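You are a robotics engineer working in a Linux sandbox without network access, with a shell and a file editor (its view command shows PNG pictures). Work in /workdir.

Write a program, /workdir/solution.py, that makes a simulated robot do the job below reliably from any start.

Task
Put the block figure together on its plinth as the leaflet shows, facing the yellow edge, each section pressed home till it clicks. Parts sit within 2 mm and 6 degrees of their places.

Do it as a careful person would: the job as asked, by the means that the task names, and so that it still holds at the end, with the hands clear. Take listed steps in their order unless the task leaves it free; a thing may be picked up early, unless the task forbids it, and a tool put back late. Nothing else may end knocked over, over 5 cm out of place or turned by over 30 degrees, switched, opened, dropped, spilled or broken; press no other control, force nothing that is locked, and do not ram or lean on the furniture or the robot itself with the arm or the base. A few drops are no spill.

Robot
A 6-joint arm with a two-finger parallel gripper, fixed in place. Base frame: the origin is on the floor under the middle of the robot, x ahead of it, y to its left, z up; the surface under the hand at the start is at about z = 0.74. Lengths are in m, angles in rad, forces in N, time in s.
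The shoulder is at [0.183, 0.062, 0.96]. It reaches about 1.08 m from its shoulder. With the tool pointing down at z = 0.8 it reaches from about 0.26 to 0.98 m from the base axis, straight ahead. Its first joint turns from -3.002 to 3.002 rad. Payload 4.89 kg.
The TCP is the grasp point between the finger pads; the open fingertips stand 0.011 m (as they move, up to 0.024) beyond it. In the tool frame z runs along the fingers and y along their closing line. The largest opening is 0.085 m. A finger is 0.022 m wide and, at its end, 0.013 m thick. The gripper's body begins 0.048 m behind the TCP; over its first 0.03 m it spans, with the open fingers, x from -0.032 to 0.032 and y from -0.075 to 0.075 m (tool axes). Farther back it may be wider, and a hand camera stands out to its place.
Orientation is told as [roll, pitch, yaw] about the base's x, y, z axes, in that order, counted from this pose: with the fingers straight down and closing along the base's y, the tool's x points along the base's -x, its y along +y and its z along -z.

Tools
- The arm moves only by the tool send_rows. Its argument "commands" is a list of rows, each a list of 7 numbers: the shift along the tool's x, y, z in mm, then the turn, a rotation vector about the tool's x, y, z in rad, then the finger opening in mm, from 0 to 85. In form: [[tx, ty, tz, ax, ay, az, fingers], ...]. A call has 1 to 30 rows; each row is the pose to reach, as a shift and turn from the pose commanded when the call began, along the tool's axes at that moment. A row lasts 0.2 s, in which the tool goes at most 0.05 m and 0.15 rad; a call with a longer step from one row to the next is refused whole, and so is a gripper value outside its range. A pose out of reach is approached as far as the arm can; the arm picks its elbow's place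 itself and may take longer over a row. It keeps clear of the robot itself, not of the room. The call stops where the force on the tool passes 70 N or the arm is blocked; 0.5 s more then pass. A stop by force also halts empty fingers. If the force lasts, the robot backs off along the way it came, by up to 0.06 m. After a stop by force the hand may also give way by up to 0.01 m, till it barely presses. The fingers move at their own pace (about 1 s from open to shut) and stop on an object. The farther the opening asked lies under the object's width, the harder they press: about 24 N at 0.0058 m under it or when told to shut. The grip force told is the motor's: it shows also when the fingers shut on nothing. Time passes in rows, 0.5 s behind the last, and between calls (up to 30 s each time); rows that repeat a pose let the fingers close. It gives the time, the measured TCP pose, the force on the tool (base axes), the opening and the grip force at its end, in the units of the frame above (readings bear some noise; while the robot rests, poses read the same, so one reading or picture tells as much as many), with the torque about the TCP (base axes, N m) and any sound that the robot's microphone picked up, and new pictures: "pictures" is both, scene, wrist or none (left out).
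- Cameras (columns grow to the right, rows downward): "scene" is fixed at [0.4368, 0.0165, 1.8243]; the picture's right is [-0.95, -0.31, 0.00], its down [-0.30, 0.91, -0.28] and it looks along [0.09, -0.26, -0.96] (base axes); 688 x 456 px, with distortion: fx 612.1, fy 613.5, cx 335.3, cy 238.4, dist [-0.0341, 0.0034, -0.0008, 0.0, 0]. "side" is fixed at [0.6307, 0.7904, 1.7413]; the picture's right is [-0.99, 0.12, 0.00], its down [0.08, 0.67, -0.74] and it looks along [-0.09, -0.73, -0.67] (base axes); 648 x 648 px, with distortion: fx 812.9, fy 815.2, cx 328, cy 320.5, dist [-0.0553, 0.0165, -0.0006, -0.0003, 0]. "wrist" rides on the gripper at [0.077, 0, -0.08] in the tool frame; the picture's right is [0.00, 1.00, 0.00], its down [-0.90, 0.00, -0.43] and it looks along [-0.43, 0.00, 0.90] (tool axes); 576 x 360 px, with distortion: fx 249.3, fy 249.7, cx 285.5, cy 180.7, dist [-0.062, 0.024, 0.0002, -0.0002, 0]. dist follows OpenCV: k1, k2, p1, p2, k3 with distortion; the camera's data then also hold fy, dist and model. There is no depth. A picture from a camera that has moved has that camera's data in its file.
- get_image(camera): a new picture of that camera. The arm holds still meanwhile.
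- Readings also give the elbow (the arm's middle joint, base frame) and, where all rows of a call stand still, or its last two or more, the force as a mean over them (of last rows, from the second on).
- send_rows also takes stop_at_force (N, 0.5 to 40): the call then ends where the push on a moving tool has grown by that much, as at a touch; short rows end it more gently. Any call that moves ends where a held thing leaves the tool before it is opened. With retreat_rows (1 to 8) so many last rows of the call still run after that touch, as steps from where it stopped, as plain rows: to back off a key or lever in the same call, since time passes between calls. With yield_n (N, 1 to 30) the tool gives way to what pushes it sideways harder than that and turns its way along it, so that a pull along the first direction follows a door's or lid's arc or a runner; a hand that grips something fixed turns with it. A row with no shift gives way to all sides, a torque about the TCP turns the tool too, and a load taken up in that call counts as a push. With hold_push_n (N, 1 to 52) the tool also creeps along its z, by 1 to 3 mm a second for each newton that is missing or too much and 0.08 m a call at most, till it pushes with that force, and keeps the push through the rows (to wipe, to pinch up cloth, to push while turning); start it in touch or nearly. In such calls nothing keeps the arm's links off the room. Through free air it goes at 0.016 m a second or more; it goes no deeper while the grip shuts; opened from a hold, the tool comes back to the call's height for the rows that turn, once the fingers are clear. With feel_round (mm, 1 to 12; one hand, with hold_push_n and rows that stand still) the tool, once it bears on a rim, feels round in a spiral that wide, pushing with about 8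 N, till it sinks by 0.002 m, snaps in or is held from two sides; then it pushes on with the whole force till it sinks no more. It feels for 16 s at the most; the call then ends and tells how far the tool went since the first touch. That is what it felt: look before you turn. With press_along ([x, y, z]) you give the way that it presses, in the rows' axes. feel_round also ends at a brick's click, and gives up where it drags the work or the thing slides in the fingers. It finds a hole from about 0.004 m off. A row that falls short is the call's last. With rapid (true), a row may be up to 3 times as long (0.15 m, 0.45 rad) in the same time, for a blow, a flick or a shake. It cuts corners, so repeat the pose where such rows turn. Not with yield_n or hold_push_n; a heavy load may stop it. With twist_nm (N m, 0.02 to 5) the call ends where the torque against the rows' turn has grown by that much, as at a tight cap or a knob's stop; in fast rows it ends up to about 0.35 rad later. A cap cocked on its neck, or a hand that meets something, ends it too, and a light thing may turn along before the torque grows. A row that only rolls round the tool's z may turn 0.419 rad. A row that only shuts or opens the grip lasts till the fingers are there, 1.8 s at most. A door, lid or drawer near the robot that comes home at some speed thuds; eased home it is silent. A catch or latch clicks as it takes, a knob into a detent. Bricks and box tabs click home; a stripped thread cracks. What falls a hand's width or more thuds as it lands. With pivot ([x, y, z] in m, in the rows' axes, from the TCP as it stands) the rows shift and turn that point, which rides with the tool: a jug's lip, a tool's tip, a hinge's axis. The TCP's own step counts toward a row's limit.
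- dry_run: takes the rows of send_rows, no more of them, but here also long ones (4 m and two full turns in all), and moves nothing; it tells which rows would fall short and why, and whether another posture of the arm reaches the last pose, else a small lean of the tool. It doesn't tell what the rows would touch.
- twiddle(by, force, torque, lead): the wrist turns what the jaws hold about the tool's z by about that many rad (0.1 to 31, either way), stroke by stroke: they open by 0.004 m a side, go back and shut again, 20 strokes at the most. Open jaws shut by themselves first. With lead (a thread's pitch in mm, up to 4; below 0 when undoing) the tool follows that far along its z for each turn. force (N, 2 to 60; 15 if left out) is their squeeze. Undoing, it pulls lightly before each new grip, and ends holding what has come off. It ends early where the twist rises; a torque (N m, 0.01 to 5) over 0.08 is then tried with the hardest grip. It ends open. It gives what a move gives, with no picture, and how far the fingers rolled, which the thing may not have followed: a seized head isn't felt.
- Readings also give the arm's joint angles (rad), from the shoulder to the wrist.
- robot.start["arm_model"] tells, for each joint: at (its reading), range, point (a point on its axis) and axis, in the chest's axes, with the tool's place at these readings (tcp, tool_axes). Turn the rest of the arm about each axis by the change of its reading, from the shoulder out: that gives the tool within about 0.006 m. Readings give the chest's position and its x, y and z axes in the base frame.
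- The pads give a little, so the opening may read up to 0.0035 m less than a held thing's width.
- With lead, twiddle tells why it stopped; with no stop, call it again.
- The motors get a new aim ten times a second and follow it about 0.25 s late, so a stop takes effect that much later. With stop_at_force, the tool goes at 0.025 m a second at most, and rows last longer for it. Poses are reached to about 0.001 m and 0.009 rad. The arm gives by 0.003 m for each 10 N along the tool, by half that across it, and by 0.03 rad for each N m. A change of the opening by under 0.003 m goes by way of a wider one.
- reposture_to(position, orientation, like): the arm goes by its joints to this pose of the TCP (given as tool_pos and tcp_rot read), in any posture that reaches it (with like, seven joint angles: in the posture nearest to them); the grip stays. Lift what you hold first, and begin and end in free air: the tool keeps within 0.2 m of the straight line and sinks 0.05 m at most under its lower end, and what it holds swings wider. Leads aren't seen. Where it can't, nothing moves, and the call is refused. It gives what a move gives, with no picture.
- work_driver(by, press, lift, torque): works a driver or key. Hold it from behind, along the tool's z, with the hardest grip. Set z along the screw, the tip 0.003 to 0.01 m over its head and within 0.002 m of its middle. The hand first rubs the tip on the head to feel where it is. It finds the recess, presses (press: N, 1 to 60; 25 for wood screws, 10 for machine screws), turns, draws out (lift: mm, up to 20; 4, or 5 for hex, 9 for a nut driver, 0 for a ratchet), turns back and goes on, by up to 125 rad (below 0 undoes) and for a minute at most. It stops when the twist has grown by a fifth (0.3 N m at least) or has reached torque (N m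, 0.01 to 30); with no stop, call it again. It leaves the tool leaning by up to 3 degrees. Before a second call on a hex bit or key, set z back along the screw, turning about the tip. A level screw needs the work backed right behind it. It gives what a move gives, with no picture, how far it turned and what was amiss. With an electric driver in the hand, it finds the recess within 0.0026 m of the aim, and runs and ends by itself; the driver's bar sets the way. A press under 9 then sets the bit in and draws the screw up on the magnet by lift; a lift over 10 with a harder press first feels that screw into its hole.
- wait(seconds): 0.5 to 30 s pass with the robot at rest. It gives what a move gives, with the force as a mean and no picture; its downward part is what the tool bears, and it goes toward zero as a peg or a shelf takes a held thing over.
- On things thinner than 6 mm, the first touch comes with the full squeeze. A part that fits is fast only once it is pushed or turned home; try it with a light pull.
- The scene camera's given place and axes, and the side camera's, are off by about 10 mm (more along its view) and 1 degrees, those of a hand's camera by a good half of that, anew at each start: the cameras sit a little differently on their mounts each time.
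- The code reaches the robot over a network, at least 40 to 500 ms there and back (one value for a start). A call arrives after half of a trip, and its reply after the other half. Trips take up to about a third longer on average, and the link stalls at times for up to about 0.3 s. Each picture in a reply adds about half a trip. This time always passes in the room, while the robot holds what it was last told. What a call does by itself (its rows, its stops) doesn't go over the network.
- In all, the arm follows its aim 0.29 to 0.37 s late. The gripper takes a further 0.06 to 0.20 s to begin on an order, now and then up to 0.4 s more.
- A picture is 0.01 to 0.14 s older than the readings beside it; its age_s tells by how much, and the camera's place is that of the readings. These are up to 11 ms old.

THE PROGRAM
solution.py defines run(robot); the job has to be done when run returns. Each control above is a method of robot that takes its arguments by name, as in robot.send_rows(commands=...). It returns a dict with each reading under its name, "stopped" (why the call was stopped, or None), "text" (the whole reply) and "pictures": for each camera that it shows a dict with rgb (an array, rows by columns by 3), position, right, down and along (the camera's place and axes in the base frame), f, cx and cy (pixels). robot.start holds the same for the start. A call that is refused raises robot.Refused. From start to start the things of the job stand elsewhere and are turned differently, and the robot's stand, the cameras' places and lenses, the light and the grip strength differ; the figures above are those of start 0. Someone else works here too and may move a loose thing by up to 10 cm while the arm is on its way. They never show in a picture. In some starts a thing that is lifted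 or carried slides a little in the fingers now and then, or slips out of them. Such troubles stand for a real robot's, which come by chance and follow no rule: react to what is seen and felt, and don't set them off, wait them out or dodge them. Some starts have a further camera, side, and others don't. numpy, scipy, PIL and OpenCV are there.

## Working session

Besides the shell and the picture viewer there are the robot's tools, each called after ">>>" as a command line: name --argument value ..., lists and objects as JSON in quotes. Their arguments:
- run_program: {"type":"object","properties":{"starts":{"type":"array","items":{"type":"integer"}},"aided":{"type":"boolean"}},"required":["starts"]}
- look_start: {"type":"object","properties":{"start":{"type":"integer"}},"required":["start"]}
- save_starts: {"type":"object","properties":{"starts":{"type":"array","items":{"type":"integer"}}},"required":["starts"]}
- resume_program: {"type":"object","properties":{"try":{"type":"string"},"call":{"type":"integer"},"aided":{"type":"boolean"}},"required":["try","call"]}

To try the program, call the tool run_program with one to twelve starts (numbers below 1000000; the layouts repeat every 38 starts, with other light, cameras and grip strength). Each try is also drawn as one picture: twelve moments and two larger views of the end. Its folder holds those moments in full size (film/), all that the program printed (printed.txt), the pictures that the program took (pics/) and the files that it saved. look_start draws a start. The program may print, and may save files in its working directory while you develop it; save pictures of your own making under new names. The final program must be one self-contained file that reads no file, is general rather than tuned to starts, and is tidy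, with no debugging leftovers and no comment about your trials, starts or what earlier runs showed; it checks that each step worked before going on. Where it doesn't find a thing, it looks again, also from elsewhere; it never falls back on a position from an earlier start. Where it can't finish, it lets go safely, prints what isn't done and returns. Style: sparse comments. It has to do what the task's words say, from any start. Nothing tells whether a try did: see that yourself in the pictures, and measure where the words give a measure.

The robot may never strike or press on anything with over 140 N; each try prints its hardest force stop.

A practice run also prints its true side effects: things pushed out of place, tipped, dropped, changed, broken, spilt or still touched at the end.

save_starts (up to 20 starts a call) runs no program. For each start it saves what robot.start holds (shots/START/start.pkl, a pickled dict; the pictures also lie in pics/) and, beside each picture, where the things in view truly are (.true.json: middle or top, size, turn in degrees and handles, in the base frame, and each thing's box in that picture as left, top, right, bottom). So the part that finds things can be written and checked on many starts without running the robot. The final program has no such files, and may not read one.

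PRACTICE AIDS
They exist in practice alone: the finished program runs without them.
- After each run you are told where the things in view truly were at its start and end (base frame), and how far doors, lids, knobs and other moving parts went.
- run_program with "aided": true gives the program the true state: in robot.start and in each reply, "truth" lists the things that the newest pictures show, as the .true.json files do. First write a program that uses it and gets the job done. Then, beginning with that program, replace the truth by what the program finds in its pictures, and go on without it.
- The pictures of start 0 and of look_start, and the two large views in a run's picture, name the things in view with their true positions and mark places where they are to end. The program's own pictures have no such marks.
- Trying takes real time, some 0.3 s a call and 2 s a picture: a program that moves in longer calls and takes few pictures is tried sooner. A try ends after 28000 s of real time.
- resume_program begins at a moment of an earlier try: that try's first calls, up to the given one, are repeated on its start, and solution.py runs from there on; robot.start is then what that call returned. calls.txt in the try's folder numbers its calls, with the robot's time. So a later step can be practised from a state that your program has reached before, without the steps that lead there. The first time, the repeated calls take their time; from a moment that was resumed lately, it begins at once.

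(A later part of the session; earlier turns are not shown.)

```bash
cd /workdir; cat src/d_fit.py src/e_scene.py
```

```text
# ---------------------------------------------------------------- fitting shapes to pictures

FREE = np.array([0.02, 0.02, 0.02, 0.4, 0.4, 0.4])
FLAT = np.array([0.02, 0.02, 0.0001, 0.001, 0.001, 0.4])
MOUNT = np.array([0.006, 0.006, 0.008, 0.012, 0.012, 0.012])


class Body:
    """A shape at a pose, with the shapes fixed on it; `slack` is how freely a fit may move it along and about `axes`."""

    def __init__(self, shape, T=None, slack=FREE, axes=np.eye(3), riders=()):
        self.shape, self.pose, self.slack, self.axes, self.riders = shape, T, slack, axes, list(riders)

    @property
    def middle(self):
        return self.shape.middle(self.pose)

    @property
    def pieces(self):
        return [] if self.pose is None else [(self.shape, self.pose)] + [(s, self.pose @ T) for s, T in self.riders]


def pieces_of(bodies, *but):
    return [piece for body in bodies if body not in but for piece in body.pieces]


def find_edges(view, body, others, window):
    """Looks across the body's outline for the change of class: points on it, pixels found, ways and strengths."""
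    pieces, found = body.pieces, []
    for i, (shape, T) in enumerate(pieces):
        to = shape.middle(T) - view.eye
        if to @ view.camera[:3, 2] > 0.5 * np.linalg.norm(to) - shape.radius:
            local, *rest = view.outline(shape, T, pieces[:i] + pieces[i + 1:] + others)
            found.append((apply(T, local), *rest))
    if not any(len(f[0]) for f in found):
        return None
    points, pixels, way, inner, outer = map(np.concatenate, zip(*found))
    steps = np.arange(-window - 2, window + 3)
    line = pixels[:, None] + way[:, None] * steps[:, None]
    own = view.support(line, inner[:, None])
    backdrop = (COLOUR[outer] == OTHER) | (COLOUR[outer] >= FELT)
    contrast = own - np.where(backdrop[:, None], 1 - own, view.support(line, outer[:, None]))
    fall = (contrast[:, :-5] + contrast[:, 1:-4] + contrast[:, 2:-3] - contrast[:, 3:-2] - contrast[:, 4:-1] - contrast[:, 5:]) / 5
    at = steps[2:-3] + 0.5
    best, rows = (fall * np.exp(-0.5 * (at / window) ** 2)).argmax(1), np.arange(len(fall))
    before, after = contrast[rows, best + 2], contrast[rows, best + 3]
    offset = at[best] + np.clip(before / np.maximum(before - after, 0.02) - 0.5, -1, 1)
    return points, pixels + way * offset[:, None], way, np.clip(fall[rows, best], 0, 1), offset


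def refine(views, bodies, others=(), windows=(6, 4, 3), calibrate=False):
    """Moves the bodies, and on request the views' shared camera mount, till their outlines lie on the pictures' edges."""
    anchors, mount = [body.pose for body in bodies], views[0].mount
    for window in windows:
        seen = []
        for view, (i, body) in itertools.product(views, enumerate(bodies)):
            edges = find_edges(view, body, pieces_of(bodies, body) + list(others), window)
            if edges is not None:
                seen.append((view, i, apply(inv(body.pose), edges[0]), *edges[1:4]))
        for _ in range(3):
            H, g = np.zeros((6 * len(bodies) + 6,) * 2), np.zeros(6 * len(bodies) + 6)
            for view, i, local, pixels, way, strength in seen:
                camera, world = view.camera, apply(bodies[i].pose, local)
                p = apply(inv(camera), world)
                error = np.sum((view.pixels(p) - pixels) * way, 1)
                a = way * view.focal / p[:, 2:]
                a = np.c_[a, -np.sum(a * p[:, :2], 1) / p[:, 2]]
                b = a @ camera[:3, :3].T
                J = np.c_[b, np.cross(world - bodies[i].middle, b), -a, -np.cross(p, a)]
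                weighted = J.T * (strength ** 2 / (1 + (3 * error / window) ** 2) / 3)
                at = np.r_[6 * i:6 * i + 6, -6:0]
                H[np.ix_(at, at)] += weighted @ J
                g[at] += weighted @ error
            for i, (body, anchor) in enumerate(zip(bodies, anchors)):
                J = np.kron(np.eye(2), body.axes.T) / body.slack[:, None]
                H[6 * i:6 * i + 6, 6 * i:6 * i + 6] += J.T @ J
                g[6 * i:6 * i + 6] += J.T @ J @ np.r_[body.middle - body.shape.middle(anchor), rotvec(body.pose @ inv(anchor))]
            H[-6:, -6:] += np.diag(1 / MOUNT ** 2)
            g[-6:] += np.r_[mount[:3, 3], rotvec(mount)] / MOUNT ** 2
            n = len(g) if calibrate else len(g) - 6
            steps = -np.linalg.solve(H[:n, :n], g[:n]).reshape(-1, 6)
            for body, step in zip(bodies, steps):
                body.pose = pose(body.middle + step[:3], rot(step[3:])) @ shifted(body.pose, -body.middle)
            if calibrate:
                mount[:] = mount @ pose(steps[-1, :3], rot(steps[-1, 3:]))


def coverage(view, shape, T, others=()):
    """The area of a shape that a picture should show, and that area weighted by agreement from -1 to 1."""
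    corners = view.project(apply(T, shape.corners))
    low, high = np.maximum(corners.min(0), 0), np.minimum(corners.max(0), view.size - 1)
    if (high - low).min() < 3:
        return np.zeros(2)
    step = max(1.5, np.sqrt(np.prod(high - low) / 1200))
    pixels = grid(*[np.arange(a, b, step) for a, b in zip(low, high)])
    rays = view.rays(pixels)
    distance, kinds, owner = view.trace([(shape, T), *others], rays)
    mine = (owner == 0) & (view.hand_distance(rays) > distance)
    area = (step * distance[mine] / view.focal[0]) ** 2 * (rays[mine] @ view.camera[:3, 2]) ** 3
    return np.array([area.sum(), area @ (2 * view.support(pixels[mine], kinds[mine]) - 1)])


def judge(views, body, others=()):
    """How well the pictures bear a body out, from about 0 to 1, and how many whole views of it they amount to."""
    pieces, others = body.pieces, list(others)
    area, agreed = sum(coverage(view, *piece, pieces[:i] + pieces[i + 1:] + others)
                       for view in views for i, piece in enumerate(pieces))
    edges = [e for e in (find_edges(view, body, others, 3) for view in views) if e is not None]
    if area <= 0 or not edges:
        return 0.0, 0.0
    strength, offset = (np.concatenate([e[k] for e in edges]) for k in (3, 4))
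    sharp = np.sum(strength * np.exp(-0.5 * (offset / 1.3) ** 2)) / np.sum(np.maximum(strength, 0.35))
    return 0.6 * agreed / area + 0.4 * sharp, area / sum(shape.areas.sum() / 4 for shape, _ in pieces)


class Clues:
    """A view's evidence from -1 to 1 that neither the fingers nor the known things account for."""
    RIM = 40

    def __init__(self, view, known=()):
        self.view = view
        height, width = view.evidence.shape[:2]
        rays = view.rays(grid(np.arange(0, height, 2), np.arange(0, width, 2))[:, ::-1] * 2 + 1.5)

        def spread(marks):
            return cv2.dilate(marks.reshape((height + 1) // 2, (width + 1) // 2, -1).repeat(2, 0).repeat(2, 1), None)[:height, :width]

        expected = spread(np.eye(len(COLOUR), dtype=np.uint8)[view.trace(known, rays)[1]])
        explained = np.clip((view.evidence * expected)[..., 1:].max(-1, keepdims=True) / np.float32(150) - np.float32(0.4), 0, 1)
        values = (view.evidence / np.float32(127.5) - np.float32(0.75)) * (1 - explained) - np.float32(0.25)
        values[spread(np.isfinite(view.hand_distance(rays)).astype(np.uint8)) > 0] = 0
        self.values = np.pad(values, ((self.RIM,) * 2, (self.RIM,) * 2, (0, 0)))

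    def index(self, points):
        at = np.rint((self.view.project(points) - 0.5) / 2) + self.RIM
        x, y = np.moveaxis(np.clip(at, self.RIM // 2, np.array(self.values.shape[1::-1]) - self.RIM // 2 - 1).astype(int), -1, 0)
        return (y * self.values.shape[1] + x) * len(COLOUR)

    def at(self, points):
        return self.values.ravel()[self.index(points)[..., None] + np.arange(len(COLOUR))]

    def match(self, shape, poses, shifts):
        """Agreeing area for each of the poses under each of some small shifts."""
        eye = self.view.eye
        origins = np.einsum('ki,kij->kj', eye - poses[:, :3, 3], poses[:, :3, :3])
        sight = shape.points - origins[:, None]
        k, n = np.nonzero(np.sum(sight * shape.normals, -1) < 0)
        sight = sight[k, n]
        weight = -shape.areas[n] * np.sum(unit(sight) * shape.normals[n], 1) * (entry(shape.boxes, origins[k], sight)[0] > 0.999)
        world = np.einsum('nij,nj->ni', poses[k, :3, :3], shape.points[n]) + poses[k, :3, 3]
        spot = world.mean(0)
        dx, dy = np.clip(np.rint((self.view.project(spot + shifts) - self.view.project(spot)) / 2), -self.RIM // 2, self.RIM // 2).astype(int).T
        found = self.values.ravel()[(self.index(world) + shape.kinds[n])[:, None] + (dy * self.values.shape[1] + dx) * len(COLOUR)]
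        return np.add.reduceat(found * weight[:, None].astype(np.float32), np.searchsorted(k, np.arange(len(poses))))


def home_in(clues, shape, place, start, spread):
    """Coarse-to-fine search over the three numbers from which `place` makes a pose."""
    best, steps = np.array(start, float), grid(*[np.linspace(-1, 1, 5)] * 3) * spread
    for shrink in 0.6 ** np.arange(7):
        poses = np.array([place(*p) for p in best + steps * shrink])
        scores = sum(c.match(shape, poses, np.zeros((1, 3)))[:, 0] for c in clues)
        best = best + shrink * steps[scores.argmax()]
    return place(*best), scores.max() / shape.areas.sum() * 2


# ---------------------------------------------------------------- what stands on the table

MAT_TOP = TABLE + MAT.high[2]
SURE, LIKELY = 0.6, 0.42


class Part(Body):
    """A section with its place in the plinth's frame, and the holds on it that have failed."""

    def __init__(self, name, shape, x, z):
        super().__init__(shape)
        self.name, self.goal, self.failed = name, pose(np.array([x, 0, z]) * MM), []


def leaflet_steps():
    return [[Part('white-booted leg', leg(WHITE), -24, 24), Part('red-booted leg', leg(RED), 24, 24)],
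            [Part('hip section', HIP, 0, 60)], [Part('belly section', BELLY, 0, 78)], [Part('chest section', CHEST, 0, 96)],
            [Part('neck section', NECK, 0, 120)], [Part('snout section', SNOUT, 0, 138)], [Part('brow section', BROW, 0, 156)],
            [Part('left ear', EAR, -36, 180), Part('right ear', EAR, 36, 180), Part('little crown', CROWN, 0, 180)],
            [Part('white-sleeved arm', arm(WHITE, -1), -64, 120), Part('red-sleeved arm', arm(RED, 1), 64, 120)],
            [Part('white hand', hand(WHITE), -72, 162), Part('red hand', hand(RED), 72, 162)]]


@functools.lru_cache(None)
def search_turns(shape):
    step = np.clip(0.5 / shape.radius, 8, 20) * DEG
    turns = []
    for rest in shape.rests:
        same = sum((rest @ S[:3, :3])[2] @ rest[2] > 0.99 for S in shape.twins)
        turns += [rot(EZ * a) @ rest for a in np.linspace(0, 2 * np.pi / same, round(2 * np.pi / same / step), endpoint=False)]
    return turns


@functools.lru_cache(None)
def colour_areas(shape):
    """The most of each colour that the shape can show from above."""
    return np.max([np.bincount(COLOUR[shape.kinds], shape.areas * np.maximum(shape.normals @ R[2], 0.15), len(FACES))
                   for R in shape.rests], 0)


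class Scene:
    def __init__(self):
        self.steps = leaflet_steps()
        self.loose = sorted((part for step in self.steps for part in step), key=lambda part: -part.shape.areas.sum())
        self.doubted = set()
        self.figure = Body(PLINTH)
        self.mat, self.leaflet = Body(MAT, slack=FLAT), Body(LEAFLET, slack=FLAT * [1, 1, 10, 10, 10, 1])
        self.cloth = np.zeros((0, 3))

    def pieces(self, *but):
        return pieces_of([self.figure, *self.loose], *but)

    def mat_margin(self, points):
        """How far inside the mat's edge points lie."""
        return (MAT.high[:2] - np.abs(apply(inv(self.mat.pose), points)[..., :2])).min(-1)

    def ground(self, points, margin=0.0):
        return np.where(self.mat_margin(points) > -margin, MAT_TOP, TABLE)

    def levels(self, place, pieces):
        """The heights at which a part may lie around a place: on the ground, on the plinth or on top of something."""
        starts = place * [1, 1, 0] + grid([-0.015, 0, 0.015], [-0.015, 0, 0.015], [1.2])
        tops = [1.2 - entry(shape.boxes, apply(inv(T), starts), np.tile(-T[2, :3], (len(starts), 1)))[0] for shape, T in pieces]
        found = [float(self.ground(place, 0.01))]
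        for top in np.sort(np.r_[np.max(tops, 0), tops[0]] if tops else []):
            if top > found[-1] + 0.012:
                found.append(top)
        return found

    def find_mat(self, views):
        clues = [Clues(view) for view in views]
        cells = grid(np.arange(-0.4, 1.2, 0.02), np.arange(-1.0, 1.0, 0.02), [MAT_TOP])
        felt = sum(c.at(cells)[:, FIRST[FELT]] for c in clues).reshape(80, -1)
        kit = sum(np.maximum(c.at(cells)[:, 1:FIRST[FELT]].max(1), 0) for c in clues).reshape(80, -1)
        start = cells[(ndimage.gaussian_filter(np.maximum(felt, 0), 5) * ndimage.gaussian_filter(kit, 8)).argmax()]
        found = [home_in(clues, MAT, lambda x, y, a: pose([x, y, TABLE], rot(EZ * a)), [*start[:2], a], [0.1, 0.1, 0.5])
                 for a in np.arange(3) * np.pi / 3]
        self.mat.pose, score = max(found, key=lambda f: f[1])
        if self.mat.pose[:3, 1] @ self.mat.middle < 0:
            self.mat.pose = self.mat.pose @ MAT.twins[1]
        return score > 0.1

    def find_leaflet(self, views):
        def place(x, y, a):
            return self.mat.pose @ pose([x, y, 0.0055], rot(EZ * a) @ rot(-EX * 30 * DEG))

        self.leaflet.pose, _ = home_in([Clues(view) for view in views], LEAFLET, place, [0, 0.22, 0], [0.16, 0.06, 0.2])
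        refine(views, [self.leaflet], self.pieces(), (10, 6, 4))

    def find_cloth(self, views):
        """Keeps the space that every picture shows as cloth."""
        cells = apply(self.mat.pose, grid(np.arange(-0.56, 0.56, 0.01), np.arange(-0.2, 0.36, 0.01), np.arange(0.005, 0.12, 0.01)))
        cells = cells[self.mat_margin(cells) < 0]
        votes = np.array([np.where(view.shows(cells), view.support(view.project(cells), FIRST[CLOTH]), np.nan) for view in views])
        self.cloth = cells[((votes > 0.5).sum(0) >= 2) & ((votes < 0.5).sum(0) <= (votes > 0.5).sum(0) // 6)]

    def settle(self, views, body, others, windows=(6, 4, 3)):
        """Fits a body freely, then lays it flat if it is nearly so."""
        body.slack = FREE
        refine(views, [body], others, windows)
        up = body.pose[2, :3]
        rest = max((R @ S[:3, :3] for R in body.shape.rests for S in body.shape.twins), key=lambda R: R[2] @ up)[2]
        corners = apply(body.pose, body.shape.corners)
        low = corners[corners[:, 2] < corners[:, 2].min() + 5 * MM]
        flat = body.shape.standing(body.pose[:3, :3] @ turn_onto(rest, up), body.middle, self.ground(low).max())
        on_edge = self.mat_margin(body.middle) < 8 * MM and self.mat_margin(low).max() > -2 * MM
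        distance, angle = body.shape.gap(flat, body.pose)
        if distance < 3.5 * MM and angle * body.shape.radius < (0.7 if on_edge else 3) * MM:
            body.pose, body.slack = flat, FLAT
            refine(views, [body], others, windows[-1:])

    def spots(self, shape, clues, count):
        """The places where the unexplained colours best add up to the shape's."""
        xs, ys = np.arange(-0.56, 0.56, 0.005), np.arange(-0.27, 0.33, 0.005)
        cells = apply(self.mat.pose, grid(xs, ys, [0.024]))
        total, weights = 0, 1e-3
        for c in clues:
            values = c.at(cells)
            weight = unit(cells - c.view.eye)[:, 2:] ** 6 * values.any(1, keepdims=True)
            total, weights = total + weight * np.maximum(np.maximum.reduceat(values, FIRST, 1), 0), weights + weight
        spread = 0.55 * shape.radius
        shares = (total / weights)[:, BLACK:FELT].reshape(len(xs), len(ys), -1)
        amounts = ndimage.gaussian_filter(shares, (spread / 0.005,) * 2 + (0,)) * 2 * np.pi * spread ** 2
        wanted = colour_areas(shape)[BLACK:FELT]
        score = np.sum(np.sqrt(np.minimum(amounts, wanted) * wanted) - 0.3 * np.maximum(amounts - wanted, 0), -1) / wanted.sum()
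        peaks = np.flatnonzero((score == ndimage.maximum_filter(score, 5)) & (score > 0.15))
        return cells[peaks[np.argsort(-score.ravel()[peaks])[:count]]]

    def guesses(self, shape, clues, spot, levels):
        """The best distinct resting poses near a spot, each with a score that compares between spots."""
        clues = [c for c in clues if c.view.shows(spot[None], 5)[0]]
        clues = sorted(clues, key=lambda c: np.linalg.norm(c.view.eye - spot))[:4]
        if not clues:
            return []
        span = np.linspace(-1, 1, 9) * (0.25 * shape.radius + 7 * MM)
        shifts = grid(span, span, [0])
        poses = np.array([shape.standing(R, spot, level) for level in levels for R in search_turns(shape)])
        scores = sum(c.match(shape, poses, shifts) for c in clues) / (len(clues) + 0.5) / shape.areas.sum() * 4
        found = []
        for k in np.argsort(-scores.max(1))[:40]:
            T = shifted(poses[k], shifts[scores[k].argmax()])
            if all(shape.gap(T, other)[1] > 50 * DEG for _, other in found):
                found.append((scores[k].max(), T))
        return found

    def seek(self, body, views, spots=None, least=LIKELY):
        """Searches the pictures for a body, at given spots or anywhere; returns the best fit's quality and its lead."""
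        shape, others = body.shape, self.pieces(body, *self.doubted)
        clues = [Clues(view, others) for view in views]
        guesses = [g for spot in (self.spots(shape, clues, 4) if spots is None else spots)
                   for g in self.guesses(shape, clues, spot, self.levels(spot, others))]
        guesses = sorted(guesses, key=lambda g: -g[0])
        starts = [T for score, T in guesses[:4] if score > max(0.6 * guesses[0][0], 0.05)]
        results = []
        for T in starts if spots is None or body.pose is None else [body.pose, *starts]:
            trial = Body(shape, T, riders=body.riders)
            near = sorted((v for v in views if v.shows(trial.middle[None], -10)[0]), key=lambda v: np.linalg.norm(v.eye - trial.middle))[:4]
            if near:
                self.settle(near, trial, others, (8, 5, 3, 3))
                quality, amount = judge(views, trial, others)
                results.append((quality * amount / (amount + 0.1), trial))
        quality, best = max(results, key=lambda r: r[0], default=(0.0, None))
        if quality > least:
            body.pose, body.slack = best.pose, best.slack
            self.doubted.discard(body)
        return quality, quality - max((q for q, other in results if shape.gap(other.pose, best.pose)[1] > 30 * DEG), default=0.0)

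    def take_stock(self, views):
        """Finds all loose parts afresh, the large and clear ones first, so that they are not taken for others."""
        for part in self.loose:
            part.pose = None
        for least in (SURE, LIKELY):
            for part in self.loose:
                if part.pose is None:
                    self.seek(part, views, least=least)

    def agreement(self, view, shape, T, others):
        """How well one picture bears out a shape at a pose, from -1 to 1; 0 if it shows too little of it."""
        if np.linalg.norm(shape.middle(T) - view.eye) > 0.45 or not view.shows(shape.middle(T)[None], 10)[0]:
            return 0.0
        area, agreed = coverage(view, shape, T, others + self.leaflet.pieces)
        return agreed / area if area > 0.06 * shape.areas.sum() else 0.0
```

```bash
cd /workdir; cat src/f_arm.py src/g_plan.py
```

```text
# ---------------------------------------------------------------- the arm

class Trouble(Exception):
    """A step did not go as planned."""


class Arm:
    def __init__(self, robot):
        self.robot, self.state = robot, robot.start
        self.opening = 0.085
        self.heard = ''
        model = robot.start['arm_model']
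        base, shoulder, _, elbow, pitch, roll, _ = np.array(model['point'])
        side = np.array(model['axis'][1])
        self.base = base + robot.start['chest position']
        self.upper, self.fore = (np.linalg.norm(np.cross(link, side)) for link in (elbow - shoulder, pitch - elbow))
        self.offset, self.wrist_width = (roll - base) @ side, (roll - pitch) @ side
        self.wrist = abs((model['tcp'] - roll) @ model['axis'][5])
        self.hand = (model['tcp'] - roll) @ model['axis'][6]
        self.roll_limit = model['range'][6][1] - 0.08

    @property
    def tool(self):
        return pose(self.state['tool_pos'], Rotation.from_euler('xyz', self.state['tcp_rot']).as_matrix() @ TOOL_DOWN)

    @property
    def width(self):
        return self.state['gripper_width']

    def posture(self, T, loose=False):
        """First and last joint angle and the middles of the wrist's housings; None where the pose is out of reach."""
        along = T[:3, 2]
        centre = T[:3, 3] - self.hand * along - self.base
        if np.hypot(*centre[:2]) < 0.28:
            return None
        swing = np.arctan2(centre[1], centre[0]) - np.arcsin(self.offset / np.hypot(*centre[:2]))
        side = np.array([-np.sin(swing), np.cos(swing), 0])
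        back = unit(cross(side, along))
        roll = np.arctan2(cross(back, T[:3, 0]) @ along, back @ T[:3, 0])
        pitch = centre + self.wrist * back
        span = np.linalg.norm(cross(pitch, side))
        if span > (0.996 if loose else 0.988) * (self.upper + self.fore):
            return None
        if not loose and (span < 0.25 or abs(side @ along) > 0.9 or abs(roll) > self.roll_limit):
            return None
        end = pitch - self.wrist_width * side
        return swing, roll, self.base + [centre, pitch, (pitch + end) / 2, end]

    def reaches(self, *poses):
        return all(self.posture(T) is not None for T in poses)

    def _take(self, reply):
        self.state = reply
        self.heard += str(reply.get('heard') or '')
        return reply['stopped']

    def follow(self, poses, **options):
        """Goes through the poses, one a row; returns why the arm stopped short, if it did."""
        poses = list(poses)
        while poses:
            steps = [inv(self.tool) @ T for T in poses[:30]]
            steps = list(itertools.takewhile(lambda T: angle_between(T, np.eye(4)) < 2.6, steps))
            rows = [[*map(float, T[:3, 3] / MM), *map(float, rotvec(T)), float(self.opening / MM)] for T in steps]
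            stopped = self._take(self.robot.send_rows(commands=rows, **options))
            if stopped:
                return stopped
            del poses[:len(rows)]

    def line(self, goal, step=0.02, **options):
        start = self.tool
        count = int(max(np.linalg.norm(goal[:3, 3] - start[:3, 3]) / step, angle_between(start, goal) / 0.1)) + 1
        return self.follow([blend(start, goal, k / count) for k in range(1, count + 1)], **options)

    def align(self, goal):
        """Goes to a nearby pose and takes out what the arm falls short by."""
        for _ in range(3):
            error = inv(self.tool) @ goal
            if np.linalg.norm(error[:3, 3]) < 0.4 * MM and angle_between(self.tool, goal) < 0.006:
                return
            if self.line(goal):
                raise Trouble('the hand was stopped')
        if np.linalg.norm(goal[:3, 3] - self.tool[:3, 3]) > 3 * MM:
            raise Trouble('the arm falls short')

    def stay(self, rows=1, **options):
        return self._take(self.robot.send_rows(commands=[[0.0] * 6 + [float(self.opening / MM)]] * rows, **options))

    def grip(self, opening):
        self.opening = opening
        self.stay(2)

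    def push(self, direction, force, **options):
        along = [float(a) for a in direction @ self.tool[:3, :3]]
        return self.stay(5, hold_push_n=force, press_along=along, **options)

    @property
    def clicked(self):
        return 'snap' in self.heard or 'click' in self.heard

    def picture(self, camera):
        self.stay(pictures=camera)
        return self.state['pictures'][camera]


# ---------------------------------------------------------------- planning

LENS = np.array([0.077, 0, -0.08])
HAND_BODY = np.array([[[-0.032, -0.075, -0.078], [0.032, 0.075, -0.048]], [[-0.041, -0.045, -0.2], [0.041, 0.045, -0.078]],
                      [[-0.056, -0.028, -0.14], [0, 0.028, -0.083]], [[0, -0.008, -0.125], [0.07, 0.008, -0.09]],
                      [[0.064, -0.017, -0.111], [0.102, 0.017, -0.074]]])
APPROACH = 0.055
SIDE_STEPS = np.array([[0, 0, 0]] + [rot(EZ * a) @ EX * d for d in (0.05, 0.09, 0.14) for a in np.arange(8) * 45 * DEG])
Hold = collections.namedtuple('Hold', 'pose width cost')


@functools.lru_cache(256)
def hand_boxes(opening, closed):
    """The hand, with all the room that its fingers sweep between two openings, and the corners of all that."""
    fingers = np.array([finger_boxes(opening), finger_boxes(closed)])[:, [0, 1, 2, 3, 5, 6, 7, 8]]
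    boxes = np.concatenate([np.stack([fingers[:, :, 0].min(0), fingers[:, :, 1].max(0)], 1), HAND_BODY])
    return boxes, np.concatenate([grid(*box.T) for box in boxes])


def slant(T):
    """How far the tool leans from straight down."""
    return np.pi - lean(T)


def backed(T, distance):
    return shifted(T, -distance * T[:3, 2])


@functools.lru_cache(None)
def holds(shape):
    """The ways to pinch a shape between two opposite sides, each as the tool's pose in the shape's frame."""
    found = []
    for a, b, c in ((1, 0, 2), (0, 1, 2), (2, 0, 1)):
        closing = np.eye(3)[a]
        cells = grid(*[[0] if k == a else np.arange(shape.low[k] + MM, shape.high[k], 2 * MM) for k in range(3)])
        within = ((cells.T[[b, c]] > shape.boxes[:, 0][:, [b, c], None]) & (cells.T[[b, c]] < shape.boxes[:, 1][:, [b, c], None])).all(1)
        low = np.where(within, shape.boxes[:, 0, a, None], 1).min(0)
        high = np.where(within, shape.boxes[:, 1, a, None], -1).max(0)
        cells, low, high = cells[low < high], low[low < high], high[low < high]
        firm = shape.colour_at(cells + np.outer(high - MM, closing)) != PEG
        for pitch in np.arange(24) * 15 * DEG:
            along = rot(closing * pitch) @ -np.eye(3)[c]
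            axes = np.c_[cross(closing, along), closing, along]
            u, v = cells @ axes[:, 0], cells @ along
            for offset in shape.centre @ axes[:, 0] + np.array([0, -4, 4, -9, 9, -16, 16, -26, 26]) * MM:
                first = v[np.abs(u - offset) < 0.034].min() - MM
                for tip in np.arange(min(v.max() - 3 * MM, first + 0.05), first + 6 * MM, -3 * MM):
                    swept = (np.abs(u - offset) < 0.0125) & (v < tip + 1.5 * MM)
                    if not swept.any():
                        continue
                    near, far = low[swept].min(), high[swept].max()
                    touch = firm & (np.abs(u - offset) < 0.011) & (v < tip) & (v > tip - 0.036) & (low < near + 1e-4) & (high > far - 1e-4)
                    area, width = touch.sum() * 4, far - near
                    if area < 70 or not 0.012 < width < 0.073:
                        continue
                    middle = cells[touch].mean(0)
                    lever = abs(middle[b] - shape.centre[b] / 2)
                    cost = 200 / area + lever / 0.012 + abs(offset - middle @ axes[:, 0]) / 0.03 + (0.1, 0, 1.5)[a]
                    T = pose(axes @ [offset, (near + far) / 2, tip - tip_reach(width)], axes)
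                    found += [Hold(T, width, cost), Hold(T @ pose(axes=rot(EZ * np.pi)), width, cost)]
    return sorted(found, key=lambda hold: hold.cost)


class Room:
    """The obstacles of a scene as points, each with a radius; `held` is a shape with its pose in the hand."""

    def __init__(self, scene, arm, *but, held=None):
        self.scene, self.arm, self.held = scene, arm, held
        self.pieces = scene.pieces(*but)
        groups = [(apply(T, shape.skin), 0.0) for shape, T in self.pieces] + [(scene.cloth, 0.0)]
        x, y, z = MAT.high
        rim = np.r_[grid(np.arange(-x, x, 0.005), [-y, y], [z]), grid([-x, x], np.arange(-y, y, 0.005), [z])]
        groups.append((apply(scene.mat.pose, rim), 0.0))
        if scene.leaflet.pose is not None:
            sheet = grid(np.linspace(-0.21, 0.21, 43), [0], np.linspace(0, 0.302, 31))
            foot = sheet[sheet[:, 2] < 0.17] @ rot(-EX * 60 * DEG).T
            groups += [(apply(scene.leaflet.pose, sheet), 5 * MM), (apply(scene.leaflet.pose, foot), 0.0)]
        self.points = np.concatenate([points for points, _ in groups])
        self.radii = np.concatenate([np.full(len(points), radius) for points, radius in groups])
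        self.tree = cKDTree(self.points)

    def gap(self, T, boxes, limit):
        local = (self.points - T[:3, 3]) @ T[:3, :3]
        low, high = boxes[:, 0].min(0) - limit, boxes[:, 1].max(0) + limit
        near = np.flatnonzero(np.abs(local[:, 2] - (low[2] + high[2]) / 2) < (high[2] - low[2]) / 2)
        near = near[((local[near] > low) & (local[near] < high)).all(1)]
        return (box_distance(boxes, local[near]) - self.radii[near]).min(initial=limit)

    def height(self, T, points):
        world = apply(T, points)
        return (world[:, 2] - self.scene.ground(world, 2 * MM)).min()

    def clearance(self, T, opening, closed=None, limit=0.02):
        """The least gap between the obstacles and the hand, the wrist or what is held; -1 out of reach."""
        posture = self.arm.posture(T, loose=True)
        if posture is None:
            return -1.0
        housings = posture[2]
        x, y, _ = apply(inv(self.scene.mat.pose), housings).T
        gap = min(self.tree.query(housings)[0].min(), housings[:, 2].min() - MAT_TOP, 0.64 - np.abs(x).max(), 0.45 - y.max()) - 0.075
        boxes, corners = hand_boxes(round(opening, 3), round(opening if closed is None else closed, 3))
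        gap = min(gap, self.height(T, corners) + MM)
        if gap > 0:
            gap = min(gap, self.gap(T, boxes, limit))
        if gap > 0 and self.held is not None:
            gap = min(gap, self.gap(T @ self.held[1], self.held[0].boxes, limit))
        return gap

    def hidden(self, eye, points, pieces):
        return sum((entry(shape.boxes, apply(inv(T), eye), (points - eye) @ T[:3, :3])[0] < 0.85).sum() for shape, T in pieces)

    def access(self, T, width):
        """The cost of opening and shutting the fingers at a pose, with the best opening; the cost is infinite if they don't fit."""
        if not self.arm.reaches(T, backed(T, APPROACH)):
            return np.inf, 0.085
        best = (-1.0, 0.085)
        for play in (7 * MM, 4.5 * MM, 3 * MM):
            opening = min(width + 2 * play, 0.085)
            room = min(self.clearance(T, opening, width, limit=0.008), (opening - width) / 2)
            for distance in (0.015, 0.035, APPROACH):
                if room > max(best[0], 0):
                    room = min(room, self.clearance(backed(T, distance), opening, limit=0.008))
            best = max(best, (room, opening))
            if room >= 4 * MM or room < -6 * MM:
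                break
        if best[0] < 0.8 * MM:
            return np.inf, 0.085
        lens = apply(backed(T, 0.03), LENS)
        blind = min(self.hidden(lens, T[None, :3, 3], self.pieces), 1) + max(1 - self.tree.query(lens)[0] / 0.08, 0)
        return 4 * max(1 - best[0] / (5 * MM), 0) ** 2 + 0.02 * self.arm.posture(T)[1] ** 2 + 1.5 * blind, best[1]

    def placing(self, grasp, width, targets):
        """The cost, target and opening with which a held shape is best left at one of the targets."""
        best = (np.inf, None, None)
        for target in targets:
            T = target @ inv(grasp)
            if self.height(T, hand_boxes(round(width, 3), round(width, 3))[1]) < 0:
                break
            cost, opening = self.access(T, width)
            if cost < best[0]:
                best = (cost, target, opening)
            if cost < 0.06:
                break
        return best

    def best_hold(self, part, targets, pick_slant, place_slant):
        """The cost, hold and opening with which a part is best taken to one of the targets, which all lean alike."""
        options, best = holds(part.shape), (np.inf, None, None)
        poses = np.array([hold.pose for hold in options])
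        picks, places = (np.arccos(np.clip(-poses[:, :3, 2] @ T[2, :3], -1, 1)) for T in (part.pose, targets[0]))
        costs = np.array([hold.cost for hold in options]) + 1.2 * picks + 1.8 * places
        for failed in part.failed:
            costs += 1.5 * np.exp(-np.linalg.norm(poses[:, :3, 3] - failed[:3, 3], axis=1) / 0.01 - np.abs(poses - failed)[:, :3, :3].max((1, 2)) / 0.5)
        costs[(picks > pick_slant) | (places > place_slant)] = np.inf
        for k in np.argsort(costs):
            if costs[k] >= best[0] - 0.05:
                break
            cost, opening = self.access(part.pose @ poses[k], options[k].width)
            if costs[k] + cost < best[0]:
                cost += costs[k] + self.placing(inv(poses[k]), options[k].width, targets)[0]
                if cost < best[0]:
                    best = (cost, options[k], opening)
        return best

    def free_poses(self, shape, turn, near):
        """Poses for a shape on the roomiest parts of the mat; one that lies there can be got at from its top."""
        cells = apply(self.scene.mat.pose, grid(np.arange(-0.3, 0.3, 0.01), np.arange(-0.14, 0.14, 0.01), [MAT.high[2]]))
        cells = cells[self.scene.mat_margin(cells) > shape.radius + 5 * MM]
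        space = self.floor_plan.query(cells[:, :2])[0] - shape.radius
        reach = np.linalg.norm((cells - self.arm.base)[:, :2], axis=1)
        score = np.minimum(space, 0.06) - 0.05 * np.linalg.norm(cells - near, axis=1) - 0.12 * np.abs(reach - 0.56)
        found = []
        for _ in range(3):
            spot = cells[score.argmax()]
            score[np.linalg.norm(cells - spot, axis=1) < 0.07] = -np.inf
            for a in np.arange(12) * 30 * DEG:
                T = shape.standing(rot(EZ * a) @ turn, spot, MAT_TOP)
                again = pose(spot + 0.025 * EZ, rot(EZ * heading_of(T[:3, 2])) @ rot(EY * 55 * DEG) @ TOOL_DOWN)
                if self.gap(T, shape.boxes, 0.02) > 6 * MM and (lean(T) < 1 or self.arm.reaches(again) and self.clearance(again, 0.06) > 0):
                    found.append(T)
        return found

    def floor_plan(self):
        return cKDTree(self.points[self.points[:, 2] > MAT_TOP + 2 * MM, :2])

    def between(self, A, B, step, turn):
        """Poses along a straight line that turn the way the last joint can."""
        tilts = [pose(axes=turn_onto(-EZ, T[:3, 2])) for T in (A, B)]
        yaws = [np.arctan2(*(inv(tilt) @ T)[1::-1, 0]) for tilt, T in zip(tilts, (A, B))]
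        (swing_a, roll_a, _), (swing_b, roll_b, _) = self.arm.posture(A, loose=True), self.arm.posture(B, loose=True)
        wanted = swing_b - swing_a - (roll_b - roll_a)
        spin = wanted + wrap(yaws[1] - yaws[0] - wanted)
        count = int(max(np.linalg.norm(B[:3, 3] - A[:3, 3]) / step, (abs(spin) + angle_between(*tilts)) / turn)) + 1
        return [pose(A[:3, 3] + s * (B[:3, 3] - A[:3, 3]), blend(*tilts, s)[:3, :3] @ rot(EZ * spin * s) @ (inv(tilts[0]) @ A)[:3, :3])
                for s in np.arange(1, count + 1) / count]

    def at_level(self, T, level):
        """The pose brought to a level, and drawn in as far as the reach demands; None if that is not enough."""
        inward = unit((self.arm.base - T[:3, 3]) * [1, 1, 0])
        moved = (shifted(T, EZ * (level - T[2, 3]) + inward * pull) for pull in np.arange(0, 0.2, 0.02))
        return next((T for T in moved if self.arm.posture(T, loose=True) is not None), None)

    def route(self, start, goal, margin, *openings):
        """The corners of a short clear way, or None. A load is carried low, and over the mat."""
        ends = (start, goal)
        gaps = [self.clearance(T, *openings) for T in ends]
        if min(gaps) == -1:
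            return None
        corners = hand_boxes(round(openings[0], 3), round(openings[-1], 3))[1]
        if self.held is not None:
            corners = np.r_[corners, apply(self.held[1], self.held[0].corners)]
        floors = [self.height(T, corners) for T in ends]

        def fits(T):
            away = [np.linalg.norm(T[:3, 3] - end[:3, 3]) for end in ends]
            need = min(margin, *(min(0.6 * gap, gap - MM) + 0.1 * d for gap, d in zip(gaps, away)))
            floor = min(0.06 if self.held is None else 0.028, *(f - 9 * MM + 0.4 * d for f, d in zip(floors, away)))
            return self.height(T, corners) >= floor and self.clearance(T, *openings) >= need

        def clear(A, B):
            if B is None or self.arm.posture(B, loose=True) is None:
                return False
            poses = self.between(A, B, 0.02, 0.15)
            return all(fits(poses[k]) for k in sorted(range(len(poses)), key=lambda k: (len(poses) - 1 - k) % 4))

        @functools.lru_cache(None)
        def beside(end, step):
            T = shifted(ends[end], SIDE_STEPS[step])
            over_mat = self.held is None or self.scene.mat_margin(T[:3, 3]) > 0.02
            return T if step == 0 or over_mat and clear(ends[end], T) else None

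        @functools.lru_cache(None)
        def porch(end, step, level):
            T = beside(end, step)
            corner = None if T is None else self.at_level(T, level)
            return [ends[end], T, corner] if T is not None and clear(T, corner) else None

        def rate(z):
            return 1 + (0 if self.held is None else 20) * np.maximum(z - MAT_TOP - 0.04, 0)

        steps = np.arange(len(SIDE_STEPS))
        options = grid(steps, steps, [start[2, 3], goal[2, 3], *np.arange(0.79, max(start[2, 3], goal[2, 3], 1.1) + 0.06, 0.02)])
        levels, sides = options[:, 2], [SIDE_STEPS[options[:, end].astype(int)] for end in (0, 1)]
        costs = np.linalg.norm((start[:3, 3] + sides[0] - goal[:3, 3] - sides[1])[:, :2], axis=1) * rate(levels)
        for T, side, detour in zip(ends, sides, (1.0, 1.0 if self.held is None else 0.05)):
            costs += np.linalg.norm(side, axis=1) * rate(T[2, 3]) + detour * side.any(1) + np.abs(levels - T[2, 3]) * rate((levels + T[2, 3]) / 2)
        ways = ((porch(0, int(i), level), porch(1, int(j), level)) for i, j, level in options[np.argsort(costs, kind='stable')])
        for out, back in itertools.islice(filter(all, ways), 500):
            if clear(out[-1], back[-1]):
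                way = out + back[::-1]
                return [B for A, B in zip([None] + way, way) if A is None or not np.allclose(A, B, atol=1e-4)]
        return None

    def viewpoints(self, target, heading, distance, tilt, radius):
        """Tool poses from which the camera sees a target, those nearest to the wanted line of sight first."""
        options = grid(np.arange(-11, 13) * 15 * DEG, np.array([0, -12, 12, 24]) * DEG, [1, 1.2, 1.5, 1.9])
        pieces = [(shape, T) for shape, T in self.pieces + self.scene.leaflet.pieces if np.linalg.norm(shape.middle(T) - target) > radius]
        for turn, extra, farther in options[np.argsort(np.abs(options - [0, 0, 1]) @ [1.0, 1.5, 1.2])]:
            face = rot(EZ * (heading + turn))
            eye = target + face @ rot(-EY * (tilt + extra)) @ EZ * distance * farther
            axes = face @ rot(-EY * (tilt + extra - (19 if self.held is None else 5) * DEG)) @ TOOL_DOWN
            T = pose(eye - axes @ LENS, axes)
            marks = target + min(0.6 * radius, 0.03) * np.array([EX, -EX, EY, -EY, 0 * EZ])
            if self.arm.reaches(T) and self.hidden(eye, marks, pieces) <= 1 and self.clearance(T, 0.085) >= 0.018:
                yield T
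```

```bash
cd /workdir; cat src/h_build.py
```

```text
# ---------------------------------------------------------------- the job

SURVEY = [(-0.34, -0.07, 60), (-0.34, 0.13, 25), (-0.12, 0.13, -25), (0.12, 0.13, 25),
          (0.34, 0.13, -25), (0.34, -0.07, -60), (0.12, -0.09, -25), (-0.12, -0.09, 25)]
IN_HAND = np.array([3 * MM, 0.2 * MM, 3 * MM, 0.006, 0.08, 0.006])
HOVER = 0.014


class Builder:
    def __init__(self, robot):
        self.arm, self.scene = Arm(robot), Scene()
        self.mount = np.eye(4)
        self.held = self.grasp = None

    # moving and looking

    @property
    def load(self):
        return [] if self.held is None else [(self.held.shape, self.arm.tool @ self.grasp)]

    @property
    def room(self):
        return Room(self.scene, self.arm, held=None if self.held is None else (self.held.shape, self.grasp))

    def travel(self, goal, opening=0.085):
        """Goes to a pose by a clear way; False if there is none."""
        arm, room, empty = self.arm, self.room, self.held is None
        openings = arm.width, opening if empty else arm.width
        way = room.route(arm.tool, goal, 0.016, *openings) or room.route(arm.tool, goal, 0.006, *openings)
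        if way is None:
            return False
        if empty:
            arm.opening = opening
        pace = (0.06, 0.3) if empty else (0.022, 0.13)
        if arm.follow([T for A, B in zip(way, way[1:]) for T in room.between(A, B, *pace) + [B]], rapid=empty):
            raise Trouble('the hand was stopped on its way' if empty else 'the carry was cut short')
        return True

    def look(self):
        """Takes a picture, and notes which loose parts it shows to be gone from their places."""
        scene = self.scene
        view = View(self.arm.picture('wrist'), self.mount, self.arm.tool, self.arm.width, self.load)
        scene.doubted |= {part for part in scene.loose if part.pose is not None
                          and scene.agreement(view, part.shape, part.pose, scene.pieces(part)) < -0.3}
        return view

    def outward(self, place):
        return heading_of(place - self.arm.base)

    def look_at(self, target, heading, distance, tilt=30 * DEG, radius=0.0):
        """A list with a picture of the target, empty if the hand can't get anywhere that shows it."""
        for T in itertools.islice(self.room.viewpoints(target, heading, distance, tilt, radius), 8):
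            if self.travel(T):
                return [self.look()]
        return []

    def survey(self, sense=1):
        mat = self.scene.mat.pose
        stops = [(apply(mat, np.array([x, y, 0.02])), heading_of(mat[:3, 1]) + sense * turn * DEG) for x, y, turn in SURVEY]
        first = np.argmin([np.linalg.norm(target - self.arm.tool[:3, 3]) for target, _ in stops])
        return [view for stop in stops[first:] + stops[:first] for view in self.look_at(*stop, 0.3, 14 * DEG)]

    # finding things

    def explore(self):
        """Finds the mat, the plinth and the parts, and on them how the wrist camera really sits."""
        scene, figure = self.scene, self.scene.figure
        overview = View(self.arm.picture('scene'), np.eye(4))
        if not scene.find_mat([overview]) and not scene.find_mat([View(self.arm.picture('scene'), np.eye(4)), self.look()]):
            raise Trouble('the mat was not found')
        scene.find_leaflet([overview])
        views = self.survey()
        if scene.seek(figure, views, least=0.3)[0] < 0.3:
            views += self.survey(-1)
            if scene.seek(figure, views, least=0.2)[0] < 0.2:
                raise Trouble('the plinth was not found')
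        for turn in (-85 * DEG, 0, 85 * DEG):
            views += self.look_at(figure.middle, self.outward(figure.middle) + turn, 0.19, radius=0.1)
        figure.slack = FLAT * [1, 1, 30, 10, 10, 1]
        refine(views, [figure, scene.mat], windows=(14, 10, 6, 4, 3), calibrate=True)
        scene.seek(figure, views, [figure.middle])
        refine(views, [figure, scene.mat], windows=(4, 3), calibrate=True)
        scene.take_stock(views)
        refine(views, [figure, scene.mat] + [part for part in scene.loose if part.pose is not None], windows=(3, 3), calibrate=True)
        refine([overview], [Body(shape, T, FLAT * 1e-3) for shape, T in scene.pieces() + scene.mat.pieces], windows=(12, 8, 5, 3), calibrate=True)
        scene.find_leaflet(views + [overview])
        scene.find_cloth(views + [overview])
        for part in scene.loose:
            if part.pose is None:
                self.find_in(part, views)

    def find_in(self, part, views, spots=()):
        """Searches the pictures for a part, then looks closely at whatever else in them might be it."""
        scene = self.scene
        if scene.seek(part, views, least=SURE)[0] > SURE:
            return True
        known = scene.pieces(*scene.doubted)
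        for spot in [*scene.spots(part.shape, [Clues(view, known) for view in views], 3), *spots]:
            close = [view for turn in (-0.7, 0.7) for view in self.look_at(spot, self.outward(spot) + turn, 0.18, 22 * DEG, 0.03)]
            if scene.seek(part, close, [spot])[0] > LIKELY:
                return True
        return False

    def search(self, part):
        """Looks for a part around the place where it was last, then over the whole table."""
        scene, last = self.scene, None if part.pose is None else part.middle
        part.pose = None
        scene.doubted.discard(part)
        if last is not None:
            views = [view for turn in (-0.6, 0.6) for view in self.look_at(last, self.outward(last) + turn, 0.28, 14 * DEG, 0.03)]
            if views and self.find_in(part, views, [last]):
                return True
        for sense in (1, -1):
            views = self.survey(sense)
            if not self.track_figure(views):
                self.find_figure()
            if sense < 0:
                for side in (-EY, EY):
                    views += self.look_at(scene.figure.middle, heading_of(scene.figure.pose[:3, :3] @ side), 0.25, 40 * DEG, 0.25)
                scene.take_stock(views)
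            if part.pose is not None or self.find_in(part, views):
                return True
        return False

    def track_figure(self, views):
        """Fits the figure to new pictures; False if they don't bear it out."""
        figure, others = self.scene.figure, self.scene.pieces(self.scene.figure)
        seen = Body(PLINTH, figure.pose, figure.slack, riders=figure.riders)
        refine(views, [seen], others, (8, 5, 3, 3))
        quality, amount = judge(views, seen, others)
        if quality > LIKELY and amount > 0.06:
            figure.pose = seen.pose
        return figure.pose is seen.pose

    def find_figure(self):
        """Looks at the figure from farther off, in case it has been moved."""
        scene, figure, views = self.scene, self.scene.figure, []
        for turn in (0.5, -0.5, 1.4, -1.4):
            views += self.look_at(figure.middle, self.outward(figure.middle) + turn, 0.32, 28 * DEG, 0.25)
            if len(views) > 1 and (self.track_figure(views) or scene.seek(figure, views)[0] > LIKELY):
                return
        raise Trouble('the figure was not found')

    def inspect(self, part):
        """Looks at a part from near by, from more sides if need be, till its pose is certain; returns the pictures."""
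        scene, shape, views, quality = self.scene, part.shape, [], 0
        heading = heading_of(part.pose[:3, 1] + part.pose[:3, 2]) + 20 * DEG
        heading -= np.pi * round(wrap(heading - self.outward(part.middle)) / np.pi)
        side = -np.sign(wrap(heading - self.outward(part.middle)))
        for turn in (0, 75 * side, -75 * side, 150 * side):
            views += self.look_at(part.middle, heading + turn * DEG, 0.125 + 0.8 * shape.radius, 33 * DEG, shape.radius)
            quality, lead = scene.seek(part, views, [part.middle], least=0.3)
            if views and quality < 0.3 or quality > SURE and lead > 0.05 and (part.slack is FLAT or len(views) > 1):
                break
        if quality < LIKELY:
            scene.doubted.add(part)
            raise Trouble(f'the {part.name} is not where it was')
        return views

    def gauge(self):
        """Measures how the held part sits between the fingers; returns the picture."""
        arm, shape = self.arm, self.held.shape
        view, tool, others = self.look(), arm.tool, self.scene.pieces()
        if arm.width < 8 * MM:
            raise Trouble('the part has left the fingers')
        view.load = []

        def fitted(T):
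            body = Body(shape, T, IN_HAND, tool[:3, :3])
            refine([view], [body], others, (8, 5, 3, 3))
            return judge([view], body, others)[0], body.pose

        def slid(x, z, turn):
            return tool @ pose([x, 0, z], rot(EY * turn)) @ self.grasp

        best = fitted(tool @ self.grasp)
        if best[0] < SURE:
            T, _ = home_in([Clues(view)], shape, slid, [0, 0, 0], [0.008, 0.008, 0.5])
            best = max(best, fitted(T), key=lambda fit: fit[0])
        if best[0] > 0.35:
            self.grasp = inv(tool) @ best[1]
        view.load = self.load
        return view

    # handling

    def seats(self, part):
        return [self.scene.figure.pose @ part.goal @ S for S in part.shape.twins]

    def choose_hold(self, part, install, *ignored):
        """A hold that takes the part straight to its seat, or else one that leaves it better placed on the mat."""
        room, shape, leaning = Room(self.scene, self.arm, part, *ignored), part.shape, lean(part.pose)
        best = room.best_hold(part, self.seats(part), 47 * DEG, 32 * DEG) if install else (np.inf, None, None)
        for turn, rest in shape.releases:
            gain = lean(turn) == 0 or lean(turn) < leaning - 0.5
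            price = 2 + 2 * lean(turn) + 2 * (rest > 0) + 5 * (not gain)
            if best[0] > price + 4 and (gain or turn[2] @ part.pose[2, :3] > 0.9):
                targets = room.free_poses(shape, turn, part.middle)
                cost, hold, opening = room.best_hold(part, targets, 62 * DEG, 62 * DEG) if targets else (np.inf, None, None)
                if cost + price < best[0]:
                    best = cost + price, hold, opening
        return best[1:]

    def pick(self, part, install):
        """Takes a part up; False if the fingers can't get at it."""
        arm, scene = self.arm, self.scene
        views = self.inspect(part)
        hold, opening = self.choose_hold(part, install)
        if hold is None:
            return False
        part.failed.append(hold.pose)
        if not self.travel(backed(part.pose @ hold.pose, APPROACH), opening):
            raise Trouble('there is no clear way to the part')
        view, others = self.look(), scene.pieces(part)
        alone = Body(part.shape, part.pose, part.slack)
        refine([view], [alone], others, (8, 5, 3))
        scene.settle(views + [view], part, others, (4, 3))
        quality, amount = judge([view], part, others)
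        if amount > 0.15 and quality < max(0.4, judge([view], alone, others)[0] - 0.12):
            raise Trouble(f'the {part.name} has moved')
        grip = part.pose @ hold.pose
        arm.align(backed(grip, APPROACH - 0.005))
        arm.line(grip, 0.004, stop_at_force=6)
        if np.linalg.norm(arm.tool[:3, 3] - grip[:3, 3]) < 3.5 * MM:
            arm.grip(0)
        if arm.opening > 0 or abs(arm.width - hold.width) > 2.5 * MM:
            self.let_go(opening)
            raise Trouble(f'the fingers did not get the {part.name}')
        across = shifted(inv(arm.tool) @ grip, -EY * (inv(arm.tool) @ grip)[1, 3])
        self.held, self.grasp, part.pose, arm.heard = part, pose(across[:3, 3]) @ inv(hold.pose), None, ''
        if arm.line(shifted(arm.tool, EZ * 0.025), 0.01):
            raise Trouble(f'the {part.name} did not come up')
        return True

    def let_go(self, opening):
        arm = self.arm
        if self.held is not None:
            self.held.pose, self.held = arm.tool @ self.grasp, None
        arm.grip(opening)
        arm.line(backed(arm.tool, APPROACH), 0.014)

    def install(self, part):
        """Presses the held part home; False if it has to be gripped anew."""
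        arm, figure, sighted = self.arm, self.scene.figure, False

        def over(height, aside=0.0):
            return figure.pose @ shifted(seat, np.array([aside * seat[0, 3], 0, height])) @ inv(self.grasp)

        for _ in range(5):
            seats = [T for T in self.seats(part) if slant(T @ inv(self.grasp)) < 38 * DEG]
            _, target, opening = Room(self.scene, arm).placing(self.grasp, arm.width, seats)
            if target is None:
                return False
            seat = inv(figure.pose) @ target
            if not self.travel(over(0.026, 0.25)):
                return False
            before = over(0)
            if not self.track_figure([self.gauge()]) and not sighted:
                self.find_figure()
                sighted = True
                continue
            if np.linalg.norm(over(0)[:3, 3] - before[:3, 3]) > 6 * MM:
                continue
            if arm.line(over(0.02), 0.01):
                raise Trouble('the hand was stopped')
            arm.align(over(HOVER))
            arm.line(over(-2 * MM), 0.002, stop_at_force=5)
            if not arm.clicked and arm.width > 8 * MM:
                arm.push(-figure.pose[:3, 2], 20, feel_round=3)
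            if arm.clicked:
                figure.riders.append((part.shape, part.goal))
                self.scene.loose.remove(part)
                self.let_go(opening)
                return True
            arm.line(shifted(arm.tool, over(0.02)[2, 3] * EZ - arm.tool[2, 3] * EZ), 0.005)
            arm.line(over(0.026, 0.25), 0.01)
        return False

    def confirm(self, parts, views):
        """Checks in pictures that parts that have clicked are in their seats; one that is not counts as loose again."""
        scene, figure = self.scene, self.scene.figure

        def agreement(part):
            rest = Body(PLINTH, figure.pose, riders=[rider for rider in figure.riders if rider[1] is not part.goal])
            return sum(scene.agreement(view, part.shape, figure.pose @ part.goal, rest.pieces) for view in views)

        for turn in (0.6, -0.6):
            self.track_figure(views)
            unsure = [part for part in parts if agreement(part) < 0.15]
            if not unsure:
                return
            middle = np.mean([part.shape.middle(figure.pose @ part.goal) for part in unsure], 0)
            views = views + self.look_at(middle, self.outward(middle) + turn, 0.2, 45 * DEG, 0.06)
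        if not self.track_figure(views):
            self.find_figure()
            views = [self.look()]
        for part in [part for part in parts if agreement(part) < -0.3]:
            print(f'The {part.name} is not in its seat.')
            figure.riders = [rider for rider in figure.riders if rider[1] is not part.goal]
            part.pose = figure.pose @ part.goal
            scene.loose.append(part)
            scene.doubted.add(part)

    def set_down(self):
        """Puts the held part on a free spot of the mat, as upright as this grasp allows."""
        arm, shape = self.arm, self.held.shape
        room = Room(self.scene, arm)
        self.gauge()
        for turn, _ in shape.releases:
            if slant(pose(axes=turn) @ inv(self.grasp)) > 68 * DEG:
                continue
            _, target, opening = room.placing(self.grasp, arm.width, room.free_poses(shape, turn, arm.tool[:3, 3]))
            if target is not None and self.travel(shifted(target @ inv(self.grasp), EZ * 0.03)):
                self.gauge()
                arm.line(shifted(target @ inv(self.grasp), EZ * 0.012), 0.01)
                arm.line(shifted(target @ inv(self.grasp), EZ * -0.005), 0.002, stop_at_force=3)
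                break
        else:
            opening = min(arm.width + 0.012, 0.085)
            arm.line(shifted(arm.tool, EZ * (TABLE - arm.tool[2, 3])), 0.004, stop_at_force=3)
        self.let_go(opening)

    def recover(self):
        """Leaves the hand empty after a step has gone wrong."""
        for _ in range(3):
            if self.held is not None and self.arm.width < 8 * MM:
                part, self.held, place = self.held, None, self.arm.tool[:3, 3]
                part.pose = part.shape.standing(np.eye(3), place, self.scene.levels(place, self.scene.pieces())[-1])
                self.scene.doubted.add(part)
            if self.held is None:
                return
            with contextlib.suppress(Trouble):
                self.set_down()

    def make_room(self, part):
        """Moves a loose part out of another one's way."""
        distances = {other: np.linalg.norm(other.middle - part.middle) - other.shape.radius
                     for other in self.scene.loose if other is not part and other.pose is not None}
        near = [other for other in sorted(distances, key=distances.get)[:4] if distances[other] < 0.11]
        for other in sorted(near, key=lambda other: self.choose_hold(part, True, other)[0] is None):
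            if self.pick(other, False):
                return self.set_down()
        raise Trouble(f'the fingers cannot get at the {part.name}')

    def add(self, part):
        scene = self.scene
        for _ in range(12):
            if part not in scene.loose:
                return
            try:
                for other in [other for other in scene.loose if other in scene.doubted]:
                    self.search(other)
                if part.pose is None and not self.search(part):
                    break
                if not self.pick(part, True):
                    self.make_room(part)
                elif self.install(part):
                    self.confirm([part], [self.look()])
                else:
                    self.set_down()
            except Trouble as trouble:
                print(f'Trying again with the {part.name}: {trouble}.')
                self.recover()
        if part in scene.loose:
            raise Trouble(f'the {part.name} could not be ' + ('found' if part.pose is None else 'fitted'))

    def build(self):
        scene, parts = self.scene, [part for step in self.scene.steps for part in step]
        self.explore()
        for _ in range(3):
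            for part in parts:
                self.add(part)
            middle = scene.figure.middle + 0.11 * EZ
            self.confirm(parts, [view for turn in (-0.7, 0.7) for view in self.look_at(middle, self.outward(middle) + turn, 0.3, 50 * DEG, 0.2)])
            if not scene.loose:
                return

    def withdraw(self):
        self.recover()
        if self.scene.mat.pose is not None:
            raised = self.room.at_level(self.arm.tool, max(self.arm.tool[2, 3], 1.08))
            if raised is not None:
                self.travel(raised)


def run(robot):
    builder = Builder(robot)
    try:
        builder.build()
    except (Trouble, robot.Refused) as trouble:
        print(f'Stopped: {trouble}')
    with contextlib.suppress(Trouble, robot.Refused):
        builder.withdraw()
    left = [part.name for step in builder.scene.steps for part in step if part in builder.scene.loose]
    print('Not fitted: ' + ', '.join(left) if left else 'The figure is complete.')
```

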